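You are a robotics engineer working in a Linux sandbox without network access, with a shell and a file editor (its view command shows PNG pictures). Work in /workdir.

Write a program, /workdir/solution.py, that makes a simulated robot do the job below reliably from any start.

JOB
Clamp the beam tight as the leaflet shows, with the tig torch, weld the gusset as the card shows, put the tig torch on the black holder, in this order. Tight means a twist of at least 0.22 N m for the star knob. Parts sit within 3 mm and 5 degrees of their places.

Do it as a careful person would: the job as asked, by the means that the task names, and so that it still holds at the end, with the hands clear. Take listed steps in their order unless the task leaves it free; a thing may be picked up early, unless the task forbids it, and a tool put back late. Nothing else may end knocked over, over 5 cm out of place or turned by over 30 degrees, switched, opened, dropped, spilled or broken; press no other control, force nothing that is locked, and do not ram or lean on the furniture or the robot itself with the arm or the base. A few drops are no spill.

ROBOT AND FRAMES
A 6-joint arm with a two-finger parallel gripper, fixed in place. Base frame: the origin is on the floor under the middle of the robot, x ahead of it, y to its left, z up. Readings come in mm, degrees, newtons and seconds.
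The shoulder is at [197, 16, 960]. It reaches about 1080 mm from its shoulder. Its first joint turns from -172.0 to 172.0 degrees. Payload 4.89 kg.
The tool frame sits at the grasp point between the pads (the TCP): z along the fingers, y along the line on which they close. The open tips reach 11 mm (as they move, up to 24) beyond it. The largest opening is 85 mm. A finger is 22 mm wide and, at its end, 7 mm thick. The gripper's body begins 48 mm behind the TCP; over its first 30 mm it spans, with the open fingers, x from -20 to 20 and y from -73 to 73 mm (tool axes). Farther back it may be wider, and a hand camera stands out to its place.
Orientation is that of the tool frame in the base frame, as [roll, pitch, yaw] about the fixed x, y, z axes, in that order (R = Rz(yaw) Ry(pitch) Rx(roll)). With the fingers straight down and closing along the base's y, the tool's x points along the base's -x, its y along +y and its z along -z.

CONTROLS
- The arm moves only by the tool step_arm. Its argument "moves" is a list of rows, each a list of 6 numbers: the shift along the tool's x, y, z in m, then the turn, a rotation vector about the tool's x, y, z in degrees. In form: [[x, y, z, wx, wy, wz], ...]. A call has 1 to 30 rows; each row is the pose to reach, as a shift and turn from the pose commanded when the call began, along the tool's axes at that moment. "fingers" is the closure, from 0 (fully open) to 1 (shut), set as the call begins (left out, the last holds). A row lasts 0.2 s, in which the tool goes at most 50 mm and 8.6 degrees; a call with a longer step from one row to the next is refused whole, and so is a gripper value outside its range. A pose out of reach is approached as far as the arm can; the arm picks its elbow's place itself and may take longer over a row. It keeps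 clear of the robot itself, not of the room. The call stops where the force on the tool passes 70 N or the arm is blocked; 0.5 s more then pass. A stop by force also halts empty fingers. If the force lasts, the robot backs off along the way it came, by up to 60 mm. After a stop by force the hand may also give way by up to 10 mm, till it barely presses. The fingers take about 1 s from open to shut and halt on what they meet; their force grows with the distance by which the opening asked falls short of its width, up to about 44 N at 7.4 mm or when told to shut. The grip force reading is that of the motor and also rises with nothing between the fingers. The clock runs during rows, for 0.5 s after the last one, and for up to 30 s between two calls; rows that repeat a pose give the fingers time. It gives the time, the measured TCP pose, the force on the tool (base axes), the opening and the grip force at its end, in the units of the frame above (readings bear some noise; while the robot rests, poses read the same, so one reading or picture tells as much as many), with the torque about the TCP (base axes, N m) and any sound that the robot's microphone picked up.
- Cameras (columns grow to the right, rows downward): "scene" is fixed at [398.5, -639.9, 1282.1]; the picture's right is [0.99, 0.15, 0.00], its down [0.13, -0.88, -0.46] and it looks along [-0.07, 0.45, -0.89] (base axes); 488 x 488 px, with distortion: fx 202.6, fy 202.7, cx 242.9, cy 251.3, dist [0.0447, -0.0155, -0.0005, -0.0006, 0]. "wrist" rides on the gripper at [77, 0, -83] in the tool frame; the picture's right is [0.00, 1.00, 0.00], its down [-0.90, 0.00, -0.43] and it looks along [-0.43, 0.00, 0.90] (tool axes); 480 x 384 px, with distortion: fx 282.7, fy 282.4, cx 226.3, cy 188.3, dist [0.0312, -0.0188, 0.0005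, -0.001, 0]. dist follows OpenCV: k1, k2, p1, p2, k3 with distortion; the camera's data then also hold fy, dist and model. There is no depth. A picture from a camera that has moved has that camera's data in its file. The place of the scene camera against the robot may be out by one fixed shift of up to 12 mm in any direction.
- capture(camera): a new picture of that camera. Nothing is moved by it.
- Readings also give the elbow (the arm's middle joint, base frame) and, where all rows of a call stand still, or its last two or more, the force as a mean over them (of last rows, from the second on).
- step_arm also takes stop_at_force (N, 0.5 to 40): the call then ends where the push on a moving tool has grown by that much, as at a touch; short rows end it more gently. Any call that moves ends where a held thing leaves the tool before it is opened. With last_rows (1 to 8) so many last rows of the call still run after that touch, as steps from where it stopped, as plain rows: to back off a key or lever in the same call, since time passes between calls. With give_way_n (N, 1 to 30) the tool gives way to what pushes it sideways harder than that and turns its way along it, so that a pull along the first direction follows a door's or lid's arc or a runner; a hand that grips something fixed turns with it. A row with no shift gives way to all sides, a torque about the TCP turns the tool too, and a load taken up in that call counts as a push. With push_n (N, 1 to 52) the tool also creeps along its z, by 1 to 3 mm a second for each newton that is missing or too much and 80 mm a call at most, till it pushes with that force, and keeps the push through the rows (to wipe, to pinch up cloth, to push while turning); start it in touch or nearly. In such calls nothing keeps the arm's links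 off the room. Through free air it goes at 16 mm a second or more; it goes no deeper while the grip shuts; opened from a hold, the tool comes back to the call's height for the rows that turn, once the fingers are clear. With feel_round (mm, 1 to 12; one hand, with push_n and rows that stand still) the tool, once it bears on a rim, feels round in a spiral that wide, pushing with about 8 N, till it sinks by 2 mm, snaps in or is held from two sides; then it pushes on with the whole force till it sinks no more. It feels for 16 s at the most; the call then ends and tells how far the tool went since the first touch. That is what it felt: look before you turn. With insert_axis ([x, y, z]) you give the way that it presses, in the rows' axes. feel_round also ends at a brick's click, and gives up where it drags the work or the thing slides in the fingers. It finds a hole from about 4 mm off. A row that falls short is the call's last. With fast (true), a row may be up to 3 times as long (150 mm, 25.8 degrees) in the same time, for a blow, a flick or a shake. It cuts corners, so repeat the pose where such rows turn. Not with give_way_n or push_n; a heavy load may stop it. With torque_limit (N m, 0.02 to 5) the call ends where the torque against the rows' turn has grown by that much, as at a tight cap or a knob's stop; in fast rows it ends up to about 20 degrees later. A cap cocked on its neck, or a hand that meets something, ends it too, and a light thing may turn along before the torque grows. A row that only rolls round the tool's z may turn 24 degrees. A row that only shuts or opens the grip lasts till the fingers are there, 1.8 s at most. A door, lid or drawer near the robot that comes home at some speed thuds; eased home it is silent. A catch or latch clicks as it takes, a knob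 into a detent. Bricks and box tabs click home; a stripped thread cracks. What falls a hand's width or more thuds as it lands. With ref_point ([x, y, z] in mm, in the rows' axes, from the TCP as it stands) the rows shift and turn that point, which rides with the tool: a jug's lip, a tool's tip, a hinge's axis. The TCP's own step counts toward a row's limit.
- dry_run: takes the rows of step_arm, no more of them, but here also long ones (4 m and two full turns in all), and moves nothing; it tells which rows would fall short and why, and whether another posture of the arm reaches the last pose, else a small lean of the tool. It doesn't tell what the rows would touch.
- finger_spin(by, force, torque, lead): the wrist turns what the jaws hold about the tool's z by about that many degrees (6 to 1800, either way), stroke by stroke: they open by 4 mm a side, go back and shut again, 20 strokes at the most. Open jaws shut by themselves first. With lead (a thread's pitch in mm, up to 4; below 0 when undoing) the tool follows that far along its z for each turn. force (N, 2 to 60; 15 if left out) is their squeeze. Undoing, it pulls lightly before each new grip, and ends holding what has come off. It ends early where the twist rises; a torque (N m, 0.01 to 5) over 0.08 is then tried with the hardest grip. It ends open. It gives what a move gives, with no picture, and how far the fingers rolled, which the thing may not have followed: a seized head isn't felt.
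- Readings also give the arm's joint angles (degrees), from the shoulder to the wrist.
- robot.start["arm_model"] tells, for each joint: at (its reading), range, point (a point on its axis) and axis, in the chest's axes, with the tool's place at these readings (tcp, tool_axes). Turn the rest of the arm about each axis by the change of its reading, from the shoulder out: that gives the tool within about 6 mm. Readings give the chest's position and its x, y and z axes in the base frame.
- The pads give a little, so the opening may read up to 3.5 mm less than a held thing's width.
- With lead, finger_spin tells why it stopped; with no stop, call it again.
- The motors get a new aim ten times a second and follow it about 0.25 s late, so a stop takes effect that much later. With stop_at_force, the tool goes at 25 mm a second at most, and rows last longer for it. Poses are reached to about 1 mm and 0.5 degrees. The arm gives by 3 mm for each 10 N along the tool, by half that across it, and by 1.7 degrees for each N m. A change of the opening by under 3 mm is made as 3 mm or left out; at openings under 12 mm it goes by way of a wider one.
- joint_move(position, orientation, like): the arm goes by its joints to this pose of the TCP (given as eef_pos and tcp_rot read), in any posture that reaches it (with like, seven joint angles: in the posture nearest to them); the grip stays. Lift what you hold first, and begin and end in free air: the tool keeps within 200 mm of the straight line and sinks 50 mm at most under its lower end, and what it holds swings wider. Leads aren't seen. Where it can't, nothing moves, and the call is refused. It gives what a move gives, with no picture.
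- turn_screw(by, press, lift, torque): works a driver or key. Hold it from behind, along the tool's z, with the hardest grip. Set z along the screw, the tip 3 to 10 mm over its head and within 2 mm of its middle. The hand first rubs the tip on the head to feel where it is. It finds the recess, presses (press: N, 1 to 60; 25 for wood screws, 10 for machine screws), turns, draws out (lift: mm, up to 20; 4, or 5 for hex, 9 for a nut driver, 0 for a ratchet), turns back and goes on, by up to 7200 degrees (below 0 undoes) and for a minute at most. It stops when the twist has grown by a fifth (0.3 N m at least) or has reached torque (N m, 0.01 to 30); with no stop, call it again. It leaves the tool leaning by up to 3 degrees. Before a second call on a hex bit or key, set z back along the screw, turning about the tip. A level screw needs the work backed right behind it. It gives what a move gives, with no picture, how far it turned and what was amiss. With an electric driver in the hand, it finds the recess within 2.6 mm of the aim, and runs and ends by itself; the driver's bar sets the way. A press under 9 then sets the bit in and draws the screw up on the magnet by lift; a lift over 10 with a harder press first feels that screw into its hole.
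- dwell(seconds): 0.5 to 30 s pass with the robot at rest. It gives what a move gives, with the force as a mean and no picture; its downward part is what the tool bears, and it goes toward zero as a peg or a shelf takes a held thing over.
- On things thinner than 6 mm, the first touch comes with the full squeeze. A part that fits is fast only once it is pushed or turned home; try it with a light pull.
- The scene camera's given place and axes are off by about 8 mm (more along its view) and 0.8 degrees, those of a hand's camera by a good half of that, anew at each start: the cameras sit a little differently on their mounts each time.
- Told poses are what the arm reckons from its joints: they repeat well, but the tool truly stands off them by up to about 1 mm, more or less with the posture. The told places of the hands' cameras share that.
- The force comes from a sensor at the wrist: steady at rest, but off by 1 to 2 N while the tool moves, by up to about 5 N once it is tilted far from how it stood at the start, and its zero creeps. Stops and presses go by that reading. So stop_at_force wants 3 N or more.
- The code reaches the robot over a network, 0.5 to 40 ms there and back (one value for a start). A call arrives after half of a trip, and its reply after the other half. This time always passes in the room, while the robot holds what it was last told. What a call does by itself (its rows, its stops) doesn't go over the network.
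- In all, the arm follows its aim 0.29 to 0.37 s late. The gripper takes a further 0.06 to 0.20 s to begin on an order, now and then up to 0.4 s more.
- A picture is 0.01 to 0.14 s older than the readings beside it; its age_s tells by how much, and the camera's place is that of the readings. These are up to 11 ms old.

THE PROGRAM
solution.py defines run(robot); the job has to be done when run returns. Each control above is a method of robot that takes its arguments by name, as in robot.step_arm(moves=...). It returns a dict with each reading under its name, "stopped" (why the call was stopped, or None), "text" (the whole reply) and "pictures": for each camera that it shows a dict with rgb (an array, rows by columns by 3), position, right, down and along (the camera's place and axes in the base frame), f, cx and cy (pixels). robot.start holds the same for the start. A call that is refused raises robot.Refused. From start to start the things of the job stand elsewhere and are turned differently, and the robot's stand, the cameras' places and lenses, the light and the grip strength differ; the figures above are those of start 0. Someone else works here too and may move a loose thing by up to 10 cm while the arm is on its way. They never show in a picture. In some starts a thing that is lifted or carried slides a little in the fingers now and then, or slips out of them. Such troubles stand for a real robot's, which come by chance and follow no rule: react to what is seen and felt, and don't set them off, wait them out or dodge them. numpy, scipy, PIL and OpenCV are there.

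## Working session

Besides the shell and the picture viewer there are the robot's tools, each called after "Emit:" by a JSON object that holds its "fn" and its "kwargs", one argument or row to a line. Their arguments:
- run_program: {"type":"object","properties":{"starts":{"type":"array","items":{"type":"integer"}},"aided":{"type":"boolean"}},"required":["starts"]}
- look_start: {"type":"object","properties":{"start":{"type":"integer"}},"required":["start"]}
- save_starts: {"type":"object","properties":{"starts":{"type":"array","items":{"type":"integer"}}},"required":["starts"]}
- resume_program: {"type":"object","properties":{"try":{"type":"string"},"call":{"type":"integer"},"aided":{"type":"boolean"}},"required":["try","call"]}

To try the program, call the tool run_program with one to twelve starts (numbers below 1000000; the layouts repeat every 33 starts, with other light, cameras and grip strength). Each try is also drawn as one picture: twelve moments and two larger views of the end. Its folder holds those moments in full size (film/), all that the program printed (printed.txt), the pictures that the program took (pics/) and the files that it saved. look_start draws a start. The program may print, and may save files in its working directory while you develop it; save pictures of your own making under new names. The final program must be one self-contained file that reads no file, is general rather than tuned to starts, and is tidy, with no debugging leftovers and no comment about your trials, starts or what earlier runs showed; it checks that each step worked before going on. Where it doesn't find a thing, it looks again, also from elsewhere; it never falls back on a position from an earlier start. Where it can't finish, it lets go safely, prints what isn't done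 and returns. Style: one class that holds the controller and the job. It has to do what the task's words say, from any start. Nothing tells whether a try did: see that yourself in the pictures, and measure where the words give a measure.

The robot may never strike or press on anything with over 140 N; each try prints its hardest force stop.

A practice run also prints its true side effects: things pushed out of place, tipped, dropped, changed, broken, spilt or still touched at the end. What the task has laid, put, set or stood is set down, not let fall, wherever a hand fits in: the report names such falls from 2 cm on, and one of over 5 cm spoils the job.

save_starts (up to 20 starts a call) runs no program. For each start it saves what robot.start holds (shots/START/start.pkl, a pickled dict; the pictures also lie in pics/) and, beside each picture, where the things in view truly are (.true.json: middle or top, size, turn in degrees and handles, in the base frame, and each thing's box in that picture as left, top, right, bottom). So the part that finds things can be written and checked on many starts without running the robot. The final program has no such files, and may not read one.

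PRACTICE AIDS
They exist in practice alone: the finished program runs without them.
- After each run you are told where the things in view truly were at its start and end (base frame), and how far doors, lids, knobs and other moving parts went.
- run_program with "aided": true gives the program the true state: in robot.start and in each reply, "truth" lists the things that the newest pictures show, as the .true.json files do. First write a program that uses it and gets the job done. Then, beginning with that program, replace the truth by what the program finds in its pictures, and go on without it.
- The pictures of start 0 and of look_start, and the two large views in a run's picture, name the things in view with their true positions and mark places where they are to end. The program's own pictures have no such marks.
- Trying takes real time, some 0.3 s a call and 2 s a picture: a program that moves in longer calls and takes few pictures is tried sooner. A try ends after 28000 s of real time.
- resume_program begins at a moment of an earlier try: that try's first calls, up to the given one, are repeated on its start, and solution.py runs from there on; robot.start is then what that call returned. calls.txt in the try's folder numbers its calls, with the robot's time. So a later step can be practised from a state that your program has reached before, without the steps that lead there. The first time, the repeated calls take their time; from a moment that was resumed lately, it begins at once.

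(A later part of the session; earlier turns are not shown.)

```bash
cd /workdir && ls && wc -l src/* && cat mk.sh && cat src/d_job.py
```

```text
base.py
cal.pkl
cal0.py
camu.py
dump.py
dump2.py
he1.npy
ik0.py
lay.py
lg.py
lv.py
m1.py
m2.py
mk.sh
mont.py
off.py
par.sh
pics
rot.py
runs
shots
show.sh
solution.py
src
start0
t10.py
t11.py
t12.py
t13.py
t14.py
t15.py
t16.py
t2.py
t3.py
t4.py
t5.py
t6.py
t7.py
t8.py
t9.py
t_cal.py
t_ik.py
tp.py
tp2.py
tp3.py
v
views.py
   191 src/a_geom.py
   158 src/b2_cell.py
   103 src/b_arm.py
   198 src/c2_find.py
   197 src/c_see.py
   647 src/d_job.py
   109 src/d_job0.py
   242 src/d_job1.py
    83 src/dev.py
    29 src/explore1.py
    13 src/run1.py
    23 src/run2.py
    30 src/run3.py
    22 src/run4.py
    58 src/run5.py
     4 src/z_main.py
  2107 total
#!/bin/bash
cd /workdir/src; cat a_geom.py b_arm.py b2_cell.py c_see.py c2_find.py d_job.py "$@" > ../solution.py; cd ..; python3 -c "import solution"


# -------------------------------------------------------------------------------------- the job

CAMERA = np.array([77.0, 0.0, -83.0])
SIGHT = unit([-0.25, 0.0, 0.97])
HOVER = 42.0
SEARCH_AREA = (-262, 215, -500, 590)
PROBES = [(0, 0)] + [radius * way for radius, count in ((1.6, 4), (3.2, 8)) for way in circle(1, count)]
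TIGHT = 0.36
SEAM = np.array([(-15.5, -45.0, 25.0), (-15.5, 45.0, 25.0)])
ARC_GAP, WELD_STEP = 3.0, 1.25


class WeldJob:
    """Holds the arm's state and what is known of the bench, and does the job."""

    def __init__(self, robot):
        self.robot, self.reply = robot, robot.start
        self.frame = np.eye(4)
        self.aim = self.tool()
        self.opening = FULL_OPENING
        self.mounts, self.correction, self.margin, self.grey = [], np.eye(4), 20, np.ones(3)
        self.fixed, self.loose, self.seated, self.load = [], [], [], None

    # ---- moving

    def tool(self):
        pose = shift(*self.reply["eef_pos"])
        pose[:3, :3] = Rotation.from_euler("xyz", self.reply["tcp_rot"], degrees=True).as_matrix()
        return inv(self.frame) @ pose

    def joints(self, pose):
        return joints_for(self.frame @ pose)

    def send(self, poses, **options):
        """Goes through the poses, one a row, and tells whether it got to the last."""
        for first in range(0, len(poses), 30):
            batch = poses[first:first + 30]
            rows = [(twist(inv(self.aim) @ p) * [0.001, 0.001, 0.001, 1, 1, 1]).tolist() for p in batch]
            self.reply = self.robot.step_arm(moves=rows, **options)
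            if self.reply["stopped"] or "out of reach" in self.reply["text"]:
                self.aim = self.tool()
                return False
            self.aim = mean_pose([batch[-1], self.tool()])
        return True

    def glide(self, goal, step=20.0):
        """Moves straight to a pose, by about step mm a row."""
        return self.send(line(self.aim, goal, step))

    def rise(self, height, step=15.0):
        return self.glide(shift(z=height) @ self.aim, step)

    def feel(self, goal, step, force):
        """Moves straight to a pose till the tool meets something, and tells whether it got there."""
        start = self.aim
        if self.send(line(start, goal, step), stop_at_force=force):
            return True
        if "row's line" in self.reply["text"]:
            way = twist(inv(start) @ goal)
            share = twist(inv(start) @ self.tool())[:3] @ way[:3] / (way[:3] @ way[:3])
            self.aim = start @ untwist(share * way)
        return False

    def fingers(self, opening):
        """Opens the fingers that far; 0 shuts them on what is between them."""
        aim = self.aim
        if self.send([aim], fingers=float(np.clip(1 - opening / FULL_OPENING, 0, 1))):
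            self.aim = aim
        self.opening = opening or self.reply["width"]

    def things(self, but=None):
        return [t for t in self.loose + self.seated if t is not but]

    def obstacles(self, but=None):
        return self.fixed + [t.body for t in self.things(but)]

    def room(self, tool, opening, shapes):
        """How much room hand and arm have in a pose; below 0 where it is blocked or out of reach."""
        q = self.joints(tool)
        if q is None:
            return -99.0
        if not shapes:
            return 30.0
        balls = posture(q)[1]
        centres = apply(inv(self.frame), balls[:, :3])
        if apply(tool, hand_points(round(opening)))[:, 2].min() < BENCH + 1.4 or centres[:, 2].min() < BENCH + 70:
            return -1.0
        return min(hand_clearance(tool, opening, shapes), clearance(centres, shapes, balls[:, 3]) - 5)

    def carried_points(self):
        return apply(self.load.hold, self.load.kind.shape.samples[::3, :3]) if self.load else np.zeros((0, 3))

    def raised(self, pose, level):
        """The pose lifted till hand and load are above a level, and drawn in as far as reach needs."""
        lowest = apply(pose, np.vstack([hand_points(round(self.opening)), self.carried_points()]))[:, 2].min()
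        pose = shift(z=max(level - lowest, 0)) @ pose
        inward = turn(z=self.radial(pose[:3, 3]))[:3, 0] * -10
        return next((p for p in (shift(*inward * k) @ pose for k in range(12)) if self.joints(p) is not None), None)

    def swing(self, start, goal):
        """The poses on the way from one pose to another as the joints turn evenly."""
        first, last = self.joints(start), self.joints(goal)
        pace = 28 if self.load else 44
        count = int(max(np.abs(last - first).max() / 8, apart(start, goal)[0] / pace)) + 1
        while True:
            poses = [inv(self.frame) @ posture(q)[0] for q in np.linspace(first, last, count + 1)]
            if all((apart(a, b) < (pace, 8)).all() for a, b in zip(poses, poses[1:])):
                return poses
            count += 1 + count // 8

    def route(self, goal):
        """The lowest way to a pose that keeps clear of everything: up, across and down."""
        shapes, carried = self.obstacles(), self.carried_points()
        for level in (20, 42, 60, 80, 110, 140, 190, 260, 330):
            start, end = self.raised(self.aim, level), self.raised(goal, level)
            if start is None or end is None:
                continue
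            poses = self.swing(start, end)
            checks = poses + [mean_pose(pair) for pair in zip(poses, poses[1:])]
            if all(self.room(p, self.opening, shapes) > 10 and (not self.load or clearance(apply(p, carried), shapes) > 10)
                   for p in checks):
                return line(self.aim, start, 20) + poses[1:] + line(end, goal, 20) + [goal]
        raise RuntimeError("there is no free way for the arm")

    def travel(self, goal):
        """Goes to a pose, and tells whether it got there with what it holds."""
        for _ in range(3):
            arrived = self.send(self.route(goal))
            if self.dropped():
                return False
            if arrived:
                return True
            self.rise(25)
        raise RuntimeError("the arm is blocked")

    # ---- looking

    def look(self):
        picture = self.robot.capture(camera="wrist")["pictures"]["wrist"]
        told = shift(*picture["position"])
        told[:3, :3] = Rotation.from_matrix(np.array([picture[k] for k in ("right", "down", "along")]).T).as_matrix()
        told = inv(self.frame) @ told
        self.mounts.append(inv(self.tool()) @ told)
        image = straightened(picture)
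        view = Record(image=image, edges=image, f=picture["f"], centre=np.array([picture["cx"], picture["cy"]]),
                      pose=told @ self.correction, tool=told @ inv(mean_pose(self.mounts[:40])), opening=self.reply["width"])
        view.free = free_mask(view, self.margin)
        return view

    def radial(self, point):
        """The heading that points from the shoulder to a point."""
        out = np.asarray(point) - apply(inv(self.frame), SHOULDER)
        return np.degrees(np.arctan2(out[1], out[0]))

    def viewpoint(self, point, distance, heading=None, lean=10):
        """A free pose from which the camera sees a point, as near to the heading and lean as can be."""
        heading = self.radial(point) if heading is None else heading
        options = [(abs(tip) + abs(off) / 2 + more / 3, distance + more, heading + off, lean + tip)
                   for tip in range(-70, 31, 10) for off in (0, -30, 30, -60, 60, -90, 90, -135, 135, 180)
                   for more in (0, 50, 110, 200)]
        shapes = self.obstacles()
        for _, away, toward, slant in sorted(options):
            pose = hand(*point, toward, slant) @ shift(*(-away * SIGHT - CAMERA))
            if -52 < slant < 45 and self.joints(shift(z=30) @ pose) is not None and self.room(pose, FULL_OPENING, shapes) > 20:
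                return pose
        return None

    def look_at(self, *targets):
        """Takes a picture of each target (point, distance, heading, lean) that can be seen."""
        if self.opening < FULL_OPENING:
            self.fingers(FULL_OPENING)
        poses = [self.viewpoint(*target) for target in targets]
        return [self.look() for pose in poses if pose is not None and self.travel(pose)]

    def find_jig(self):
        bearing = self.radial(self.aim[:3, 3])
        for radius, heading in product((720, 560, 880), sorted((0, -25, 25, -50, 50), key=lambda h: abs(h - bearing))):
            point = apply(flat(SHOULDER[0], 0, 760, heading), (radius, 0, 0))
            for needed, distance in ((3, 420), (6, 380)):
                found = [jig_from_spots(ring_spots(view, point), view.pose[:3, 3])
                         for view in self.look_at((point, distance, heading))]
                jig, count = found[0] if found else (None, 0)
                if count >= 5:
                    yield jig
                if count < needed:
                    break
                point, heading = jig[:3, 3], yaw_of(jig)

    def move_frame(self, pose):
        self.frame, self.aim = self.frame @ pose, inv(pose) @ self.aim

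    def calibrate(self):
        """Makes the jig the frame of all poses, and finds how the camera sits on its mount."""
        for jig in self.find_jig():
            self.move_frame(jig)
            self.fixed = FIXTURES + [STANDS, placed(TORCH, TORCH_HOME)]
            views = self.look_at(*(((x, y, 0), *rest) for x, y, *rest in (
                (-10, 140, 300, -90, 0), (-35, 145, 165, -90, 0), (-35, 145, 165, 0, 0), (-10, 140, 215, 0, 25),
                (-35, 145, 165, 90, 0), (-10, 0, 330, 90, -10), (-35, -145, 165, 90, 0), (-35, -145, 165, 0, 0),
                (-10, -140, 215, 0, -25), (-35, -145, 165, -90, 0))))
            found = calibrated(views)
            if found and found.error < 0.6:
                self.move_frame(found.jig)
                self.correction, self.margin = found.mount, 4
                self.fixed, self.loose = FIXTURES + [STANDS], [thing(TORCHES, TORCH_HOME)]
                for view in views:
                    view.pose, view.tool = inv(found.jig) @ view.pose @ found.mount, inv(found.jig) @ view.tool
                    view.free = free_mask(view, self.margin)
                return views
            self.move_frame(inv(jig))
            self.fixed = []
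        raise RuntimeError("the jig wasn't found")

    def missing(self):
        """The kinds of the parts whose whereabouts aren't known, one entry for each part."""
        return [k for k in (*KIT, TORCHES) for _ in range(len(k.places) - sum(t.kind is k for t in self.things()))]

    def scan(self, area, rows, columns, distance, slant=0):
        """Takes pictures all over an area of the bench."""
        xs, ys = (lo + (np.arange(n) + 0.5) / n * (hi - lo) for lo, hi, n in zip(area[::2], area[1::2], (rows, columns)))
        points = [(x, y, BENCH) for k, x in enumerate(xs) for y in ys[::-1 if k % 2 else 1]]
        return self.look_at(*((p, distance, self.radial(p) + slant, 10 - abs(slant) / 3) for p in points))

    def survey(self, views=()):
        """Looks over the whole bench for the missing parts; again and from elsewhere if some stay missing."""
        views = list(views)
        for columns, distance, slant, anywhere in ((7, 300, 0, False), (8, 230, 50, False), (6, 260, -50, True)):
            views += self.scan(SEARCH_AREA, 3, columns, distance, slant)
            self.grey = bench_grey(views)
            self.loose += find_parts(views, SEARCH_AREA, self.missing(), self.things(), self.grey, anywhere)
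            if not self.missing():
                return

    def close_views(self, part, count):
        """Takes pictures of a part from near by: of both ends of a long one, else from count sides."""
        middle = middle_of(part)
        if part.kind.long:
            across = self.radial(middle) + wrap(yaw_of(part.pose) - self.radial(middle), 180)
            return self.look_at(*((apply(part.pose, (0, y, 12)), 185, across + side, 0)
                                  for y in (-140, 140) for side in (-45, 45)[:count // 2]))
        return self.look_at(*((middle, 165, self.radial(middle) + side, lean)
                              for side, lean in ((-70, -12), (70, -12), (0, -20), (0, 35))[:count]))

    def search(self, of_kind, point, radius, views=(), anywhere=False):
        """Looks round a point for one part that isn't accounted for."""
        spots = np.add.outer(point[:2], (-radius, radius))
        area = np.clip(spots.ravel(), np.repeat(SEARCH_AREA[::2], 2), np.repeat(SEARCH_AREA[1::2], 2))
        if not views:
            wide = np.clip(area + of_kind.reach / 2 * np.array([-1, 1, -1, 1]), -500, (215, 215, 590, 590))
            views = self.scan(wide, 2, 2 + of_kind.long, 260)
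        found = find_parts(views, area, [of_kind], self.things(), self.grey, anywhere)
        self.loose += found
        return found[0] if found else None

    def forget(self, part):
        self.loose = [t for t in self.loose if t is not part]

    def locate(self, part, anywhere=False):
        """Measures a loose part from near by. If it is gone, it is looked for round about."""
        of_kind, middle = part.kind, middle_of(part)
        lying = of_kind is PINS and tilt(part.pose) > 10
        views = self.close_views(part, 4 if lying or anywhere else 2)
        self.forget(part)
        if lying or anywhere and not of_kind.long:
            found = self.search(of_kind, middle, 25, views, anywhere)
        else:
            fit = refined(views, of_kind, part.pose, self.obstacles(), self.grey)
            found = thing(of_kind, fit.pose) if fit.sure and fit.support > 0.45 else None
            self.loose += [found] if found else []
        if found:
            found.measured = True
        else:
            self.search(of_kind, middle, 125, anywhere=anywhere)
        return found

    # ---- planning

    def fit_cost(self, tool, width, gaps, part, shapes):
        """How tight it is for the hand to come down round a part, and the opening for it; None if it can't."""
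        if any(self.joints(shift(z=z) @ tool) is None for z in (-4, 0, 50)):
            return None
        options = []
        for gap in gaps:
< truncated lines 354-409 >
...)]:
            if clearance(spot[None] + 8 * UP, shapes, 20) < 25:
                continue
            for yaw in sorted(range(-180, 180, 30), key=abs):
                laid = thing(part.kind, flat(*spot, yaw) @ rest)
                if on_bench(laid) and overlap(laid, shapes) < -20:
                    yield laid.pose

    def plan_parking(self, part, target=None):
        """A plan that lays a part on the open bench, from where it can go on to its target."""
        shapes = self.obstacles(but=part)
        options = list(islice((g for g in grips(part, (0, -15, 15, -30, 30)) if self.taking(part, g, shapes)), 20))
        for rest in landings(part) if options else ():
            for place in islice(self.free_spots(part, rest), 150):
                plan = self.plan(part, options, [place], 65)
                if not plan:
                    continue
                self.forget(part)
                onward = target is None or rest[2, 2] < 0.9 and part.kind is not PINS or self.plan_seating(thing(part.kind, place), target)
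                self.loose.append(part)
                if onward:
                    plan.parking = True
                    return plan
        return None

    def plan_push(self, part):
        """A straight push with the shut fingers that brings a part to where it can be taken, or None."""
        shapes, corners = self.obstacles(but=part), np.vstack(part.body.corners)
        sides = [unit(way * [1, 1, 0]) for way in np.vstack([part.pose[:3, :3].T, -part.pose[:3, :3].T]) if abs(way[2]) < 0.5]
        for distance, way, (swivel, lean) in product(range(30, 181, 30), sides, ((90, 0), (-90, 0), (0, 0), (0, -30))):
            behind = middle_of(part) + way * ((corners - middle_of(part)) @ way).min()
            tool = hand(*behind[:2], 0, np.degrees(np.arctan2(way[1], way[0])) + swivel + 180, lean)
            tool = shift(z=BENCH + 4 - apply(tool, hand_points(0))[:, 2].min()) @ tool
            low = apply(tool, hand_points(0))
            tool = shift(*way * ((behind - low[low[:, 2] < corners[:, 2].max() + 3]) @ way).min()) @ tool
            start, steps = shift(*-6 * way) @ tool, [shift(*way * d) for d in range(distance, 0, -15)]
            moved = thing(part.kind, steps[0] @ part.pose)
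            if (on_bench(moved) and all(self.room(shift(z=z) @ start, 0, shapes + [part.body]) > 3 for z in (0, 20, HOVER))
                    and all(self.room(s @ tool, 0, shapes) > 3 and overlap(thing(part.kind, s @ part.pose), shapes) < -2 for s in steps)
                    and any(self.taking(moved, g, shapes) for g in grips(moved) if g.cost < 2)):
                return Record(part=part, start=start, end=steps[0] @ tool, place=moved.pose, grip=None, cost=9)
        return None

    def next_move(self, of_kind, place):
        """A plan that seats a part of this kind or, failing that, one that makes it possible."""
        parts = sorted((t for t in self.loose if t.kind is of_kind),
                       key=lambda t: (tilt(t.pose) > 10, not t.measured, apart(t.pose, place)[0]))
        plans = []
        for plan in filter(None, (self.plan_seating(part, place) for part in parts)):
            plans.append(plan)
            if plan.cost < 1.5 or plan.part.measured:
                return plan
        if plans:
            return min(plans, key=lambda p: p.cost)
        neighbours = [t for part in parts for t in self.loose
                      if t.kind not in (of_kind, TORCHES) and overlap(part, [t.body]) > -25]
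        moves = chain((self.plan_parking(part, place) for part in parts), map(self.plan_push, parts),
                      map(self.plan_parking, neighbours))
        return next(filter(None, moves), None)

    # ---- handling

    def dropped(self):
        """Tells whether the load has left the fingers, and if so finds it again."""
        if not self.load or abs(self.reply["width"] - self.load.width) < 5 and "left the tool" not in self.reply["text"]:
            return False
        part, self.load = thing(self.load.kind, self.tool() @ self.load.hold), None
        print(f"The {part.kind.name} slipped out of the fingers.")
        self.opening = self.reply["width"]
        self.rise(HOVER)
        self.loose.append(part)
        self.locate(part, anywhere=True)
        return True

    def take(self, plan):
        """Takes a part up, after a last look at it. If that fails, it is located anew."""
        part, grip = plan.part, plan.grip
        self.travel(shift(z=HOVER) @ grip.tool)
        self.fingers(plan.opening)
        fit = self.sight(part, leeway(part.kind, part.pose))
        distance, angle = apart(fit.pose, part.pose)
        if fit.sure and distance < 3.5 and angle * part.kind.reach < 250:
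            tool = grip.tool if part.kind.long or tilt(part.pose) > 10 else fit.pose @ inv(part.pose) @ grip.tool
            self.glide(shift(z=HOVER - 12) @ tool)
            self.feel(tool, 4, 7)
            if apart(self.tool(), tool)[0] < 3:
                self.fingers(0)
                if abs(self.reply["width"] - grip.width) < 3:
                    x, _, z = (inv(self.tool()) @ tool)[:3, 3]
                    self.load = Record(kind=part.kind, hold=shift(x, 0, z) @ grip.hold, width=self.reply["width"])
                    self.forget(part)
                    self.rise(32, 8)
                    return not self.dropped()
                self.fingers(plan.opening)
            self.rise(HOVER)
        self.locate(part)
        return False

    def push(self, plan):
        """Pushes a part along the bench, and locates it anew."""
        self.travel(shift(z=HOVER) @ plan.start)
        self.fingers(0)
        if self.feel(plan.start, 4, 7):
            self.feel(plan.end, 5, 14)
            plan.part.pose = shift(*(self.tool() - plan.end)[:2, 3]) @ plan.place
            self.glide(shift(*6 * unit(plan.start[:3, 3] - plan.end[:3, 3])) @ self.aim)
        self.rise(HOVER)
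        self.forget(plan.part)
        self.loose.append(thing(plan.part.kind, plan.part.pose))
        self.locate(self.loose[-1])

    def sight(self, part, spread):
        """Fits a part to one new picture."""
        view = self.look()
        view = dimmed(view) if part.kind is PINS and tilt(part.pose) > 10 else view
        return examine([view], part.kind, part.pose, spread, self.obstacles(but=part), self.grey)

    def check_hold(self):
        """Looks whether the load has slid between the pads."""
        view, load = self.look(), self.load
        pose = view.tool @ load.hold
        fit = examine([view], load.kind, pose, [0.3 if load.kind.long else 3, 0, 3, 0, 5, 0], (), self.grey,
                      view.tool, (10, 7, 4, 2.5, 1.5))
        corners = np.vstack(load.kind.shape.corners)
        if fit.support > 0.45 and np.linalg.norm(apply(fit.pose, corners) - apply(pose, corners), axis=1).max() > 2:
            load.hold = inv(view.tool) @ fit.pose

    def over(self, place, height):
        """The tool's pose that holds the load at a height above a place."""
        return shift(z=height) @ place @ inv(self.load.hold)

    def height(self, place):
        return (self.tool() @ self.load.hold)[2, 3] - place[2, 3]

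    def lower(self, place, enough):
        """Lowers the load till it bears, giving way to the sides; tells whether it got near enough to its place."""
        goal = self.over(place, -4)
        for _ in range(5):
            before = self.height(place)
            self.feel(goal, 1.5, 6)
            if self.height(place) < enough or self.height(place) > before - 0.6:
                break
            goal = shift(z=-4 - self.height(place)) @ self.tool()
        return self.height(place) < enough

    def release(self, plan):
        """Lets go of the load and draws the hand up."""
        part = thing(self.load.kind, plan.place)
        self.load = None
        self.fingers(plan.release)
        self.rise(HOVER, 8)
        return part

    def put(self, plan):
        """Brings the load to its place and sets it down. Gives the part, or None if it was lost on the way."""
        of_kind, place = self.load.kind, plan.place
        entry = 4 if plan.parking else of_kind.entry
        if not self.travel(self.over(place, entry + 12)):
            return None
        self.check_hold()
        enough = 12 if plan.parking or of_kind is KNOBS else min(entry / 2, 4)
        for x, y in PROBES:
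            self.glide(self.over(shift(x, y) @ place, entry + 3), 8)
            down = self.lower(shift(x, y) @ place, enough)
            if self.dropped():
                return None
            if down or of_kind is PINS and self.height(place) < 8:
                break
            self.rise(entry + 3 - self.height(place), 8)
        else:
            return self.put_aside()
        if of_kind is KNOBS and not plan.parking:
            self.tighten(plan)
        return self.release(plan)

    def put_aside(self):
        """Lays the load on the open bench."""
        part = thing(self.load.kind, self.tool() @ self.load.hold)
        grip = Record(tool=self.tool(), hold=self.load.hold, width=self.load.width, cost=0, taking=(0, self.opening))
        for rest in landings(part)[::-1]:
            for place in islice(self.free_spots(part, rest), 200):
                plan = self.plan(part, [grip], [place], 65)
                if plan:
                    plan.parking = True
                    part = self.put(plan)
                    self.loose += [part] if part else []
                    return None
        raise RuntimeError(f"there is no room to lay the {part.kind.name} down")

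    def tighten(self, plan):
        """Runs the held knob down its stud till the twist says that it is tight."""
        self.send([self.aim] * 3, push_n=15, feel_round=4)
        upright = plan.place @ inv(self.load.hold)
        for _ in range(8):
            self.reply = self.robot.finger_spin(by=1440, force=25, torque=TIGHT, lead=1.25)
            self.aim = self.tool()
            if "tight" in self.reply["text"]:
                return
            upright = about(plan.place[:3, 3], turn(z=yaw_of(self.aim) - yaw_of(upright))) @ upright
            self.glide(shift(z=self.aim[2, 3] - upright[2, 3]) @ upright)

    def sits(self, part):
        """Looks whether a part that was just let go sits in its place."""
        if part.kind is KNOBS:
            return True
        fit = self.sight(part, leeway(part.kind, part.pose))
        if fit.support < 0.45 or (apart(fit.pose, part.pose) > (1.8, 3)).any():
            fit = refined(self.close_views(part, 4), part.kind, part.pose, self.obstacles(), self.grey)
        return fit.support > 0.42 and (apart(fit.pose, part.pose) < (2.6, 4)).all()

    def install(self, of_kind, place):
        """Brings one part of a kind to a place in the jig."""
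        for _ in range(14):
            if not any(t.kind is of_kind for t in self.loose):
                self.survey()
            plan = self.next_move(of_kind, place)
            if plan is None:
                raise RuntimeError(f"no {of_kind.name} is to be had")
            if not plan.part.measured and (plan.part.kind.long or tilt(plan.part.pose) > 10 or plan.cost > 1.5):
                self.locate(plan.part)
                continue
            if plan.grip is None:
                self.push(plan)
                continue
            part = self.put(plan) if self.take(plan) else None
            if part and not plan.parking and self.sits(part):
                self.seated.append(part)
                return
            if part:
                self.loose.append(part)
                self.locate(part, anywhere=not plan.parking)
        raise RuntimeError(f"the {of_kind.name} wouldn't go into its place")

    # ---- the job

    def clamp(self):
        """Builds the beam in the leaflet's order, the places farthest from the arm first."""
        shoulder = inv(self.frame) @ shift(*SHOULDER)
        for of_kind in KIT:
            for place in sorted(of_kind.places, key=lambda p: -apart(p, shoulder)[0]):
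                self.install(of_kind, place)

    def plan_welding(self, torch):
        """A grip on the torch with which the arm reaches the whole seam and the holder, camera toward the head if it can."""
        start, end = (shift(*point - TORCH_HEAD[:3, 3]) for point in SEAM)
        for options in ([g for g in grips(torch) if g.hold[0, 1] > 0.9], grips(torch)):
            options = [g for g in options if all(self.joints(p @ inv(g.hold)) is not None for p in (start, end, shift(z=60) @ end))]
            plan = self.plan(torch, options, [TORCH_HOME])
            if plan:
                return plan
        raise RuntimeError("the tig torch can't be taken")

    def run_bead(self):
        """Touches the seam's start, lifts the tip and leads it to the end. Tells whether it got there."""
        start, end = (shift(*point - TORCH_HEAD[:3, 3]) for point in SEAM)
        if not self.travel(self.over(start, 16)):
            return False
        self.check_hold()
        self.glide(self.over(start, 6), 4)
        if self.feel(self.over(start, -6), 0.5, 3):
            raise RuntimeError("the seam wasn't felt")
        touch = (self.tool() @ self.load.hold @ TORCH_HEAD)[2, 3] - SEAM[0, 2]
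        start, end = (self.over(p, max(touch, -1.5) + ARC_GAP) for p in (start, end))
        rows = line(self.aim, start, 2) + line(start, end, WELD_STEP) + [end, shift(z=12) @ end, shift(z=30) @ end]
        return self.send(rows) and not self.dropped()

    def weld(self):
        for _ in range(6):
            torch = next((t for t in self.loose if t.kind is TORCHES), None)
            if torch is None:
                self.survey()
            elif not torch.measured:
                self.locate(torch)
            else:
                plan = self.plan_welding(torch)
                if self.take(plan) and self.run_bead():
                    return plan
        raise RuntimeError("the seam couldn't be welded")

    def put_torch_back(self, plan):
        torch = self.put(plan)
        if torch and self.sits(torch):
            self.seated.append(torch)
        else:
            self.loose += [torch] if torch else []
            self.install(TORCHES, TORCH_HOME)

    def let_go(self):
        """Lays down what is held, and lifts the hand clear."""
        if self.load:
            self.put_aside()
        self.fingers(FULL_OPENING)
        self.rise(90)

    def run(self):
        steps = ["clamping the beam", "welding the gusset", "putting the tig torch on its holder"]
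        try:
            self.survey(self.calibrate())
            self.clamp()
            steps.pop(0)
            plan = self.weld()
            steps.pop(0)
            self.put_torch_back(plan)
            print("The beam is clamped, the gusset is welded and the tig torch is on its holder.")
        except (RuntimeError, self.robot.Refused) as trouble:
            print(f"Stopped because {trouble}. Not done: {', '.join(steps)}.")
        self.let_go()
```

```bash
cd /workdir && cat src/dev.py && cat src/z_main.py
```

```text
import pickle,time,traceback
np.set_printoptions(suppress=True,linewidth=200,precision=1)
NAMES={'locating pin':(PINS,22.5,0),'short square tube':(TUBES,12.5,90),'flat bar':(BARS,12.5,90),'channel rib':(RIBS,12.5,0),'gusset':(GUSSETS,13,90),'clamp strap':(STRAPS,6,0),'star knob':(KNOBS,12.5,0)}
KINDS={k.name:k for k in KIT+(TORCHES,)}
def pz(p): return np.r_[p[:3,3],yaw_of(p),tilt(p)]
class Dev(WeldJob):
    def __init__(s,robot):
        super().__init__(robot); s.log=[]; s.tag=''; s.truth=robot.start.get('truth'); s.ncall=0; s.states={}
        class R:
            def __getattr__(_,k):
                f=getattr(robot,k)
                if not callable(f) or k=='Refused': return f
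                def g(**a):
                    o=f(**a); s.ncall+=1
                    if k=='capture': s.truth=o.get('truth'); s.pic=o['pictures'][a['camera']]
                    elif k!='step_arm' or o['stopped'] and "row's line" not in o['text'] or 'push_n' in a or 'heard' in o['text'] or 'sound' in o['text'] or 'reach' in o['text']: s.say('   reply',k,o['text'].replace('\n',' | ')[:900])
                    return o
                return g
        s.robot=R(); s.out=open('dev.txt','w')
        g=globals(); ex,rf=examine,refined
        g['DEBUG']=lambda *a:s.say(' .',*a) if s.tag.startswith('loc') and float(a[5].split()[0])>0.3 else None
        def ex2(views,k,pose,*a,**kw):
            f=ex(views,k,pose,*a,**kw); s.fit=(pose,f); return f
        g['examine']=ex2
    def say(s,*a): print(f'[{s.ncall} t={s.reply["t"]:.0f}]',*a,file=s.out,flush=True)
    def fitmsg(s,frame=None):
        p,f=s.fit; d=twist(inv(p)@f.pose); return f'd{d} sup {f.support:.2f} col {f.colour:.2f} seen {f.seen:.0f}'
    def look(s):
        v=super().look()
        s.log.append(dict(tag=s.tag,call=s.ncall,pic=s.pic,pose=v.pose,tool=v.tool,opening=v.opening,frame=s.frame,truth=s.truth,hold=s.load.hold if s.load else None,part=getattr(s,'cur',None),things=[(t.kind.name,t.pose) for t in s.things()]))
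        return v
    def checkpoint(s):
        s.states[s.ncall]=dict(frame=s.frame,aim=s.aim,opening=s.opening,mounts=s.mounts[:40],correction=s.correction,grey=s.grey,loose=[(t.kind.name,t.pose) for t in s.loose],seated=[(t.kind.name,t.pose) for t in s.seated])
    def restore(s,d):
        for k in('frame','aim','opening','mounts','correction','grey'): setattr(s,k,d[k])
        s.loose,s.seated=([thing(KINDS[n],p) for n,p in d[k]] for k in('loose','seated')); s.margin=4; s.fixed=FIXTURES+[STANDS]
    def dump(s): pickle.dump(s.log,open('log.pkl','wb')); pickle.dump(s.states,open('states.pkl','wb'))
    def calibrate(s):
        if RESUME: s.restore(RESUME); return None
        s.tag='cal'; v=super().calibrate(); s.say('cal',twist(s.correction),twist(s.frame)); return v
    def survey(s,views=()):
        if views is None: return
        s.tag='survey'; t0=time.time(); super().survey(views); s.say('survey missing',[k.name for k in s.missing()],[(t.kind.name,pz(t.pose)) for t in s.loose if tilt(t.pose)>3],round(time.time()-t0))
    def install(s,k,place):
        if any(t.kind is k and apart(t.pose,place)[0]<3 for t in s.seated): return
        s.checkpoint(); s.say('=====',k.name,place[:2,3]); return super().install(k,place)
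    def weld(s):
        s.checkpoint(); s.say('===== weld'); return super().weld()
    def next_move(s,k,place):
        t0=time.time(); p=super().next_move(k,place)
        if p and p.grip is None: s.say('plan PUSH',pz(p.part.pose),pz(p.place))
        elif p: s.say('plan','PARK '+str(pz(p.place)) if p.parking else '',p.part.kind.name,pz(p.part.pose),f'c{p.cost:.1f} lean {tilt(p.grip.tool):.0f}/{tilt(p.place@inv(p.grip.hold)):.0f} skew {p.grip.skew} open {p.opening:.0f}/{p.release:.0f} {time.time()-t0:.0f}s')
        return p
    def locate(s,part,anywhere=False):
        s.tag='loc '+part.kind.name; s.cur=(part.kind.name,part.pose); old=list(s.loose); r=super().locate(part,anywhere)
        new=[t for t in s.loose if not any(t is o for o in old)]
        s.say('locate',part.kind.name,pz(part.pose),'->','close' if r else 'WIDE',[pz(t.pose) for t in new],s.fitmsg()); return r
    def sight(s,part,spread):
        s.cur=(part.kind.name,part.pose); f=super().sight(part,spread); s.say(' ',s.tag,s.fitmsg()); return f
    def take(s,plan):
        s.tag='hover '+plan.part.kind.name; r=super().take(plan)
        s.say('  take',r,s.reply['width'],*(('hold dev',twist(s.load.hold@inv(plan.grip.hold))) if r else ())); return r
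    def check_hold(s):
        s.tag='held '+s.load.kind.name; h=s.load.hold; super().check_hold(); s.say('  held',s.fitmsg(),'CHANGED' if h is not s.load.hold else '','w',s.reply['width'])
    def feel(s,goal,step,force):
        r=super().feel(goal,step,force)
        if not r: s.say('   felt at',(s.tool()-goal)[:3,3],'F',s.frame[:3,:3].T@s.reply['wrist_force'],'T',(s.frame[:3,:3].T@s.reply['wrist_torque']*100).round())
        return r
    def lower(s,place,enough):
        r=super().lower(place,enough); s.say('  lower',r,twist(inv(place)@s.tool()@s.load.hold)); return r
    def sits(s,part):
        s.tag='sits '+part.kind.name; r=super().sits(part)
        if not r or s.log[-1]['call']!=s.ncall or s.opening==85: s.say('  SITS',r,s.fitmsg())
        return r
    def put_torch_back(s,plan):
        super().put_torch_back(plan); s.tag='end'; s.look_at(((-10,0,25),150,0,0),((-10,0,25),260,0,-20))
RESUME=None
def run(robot):
    a=Dev(robot)
    try: a.run()
    except Exception: a.say(traceback.format_exc()); raise
    finally: a.dump()


def run(robot):
    WeldJob(robot).run()
```

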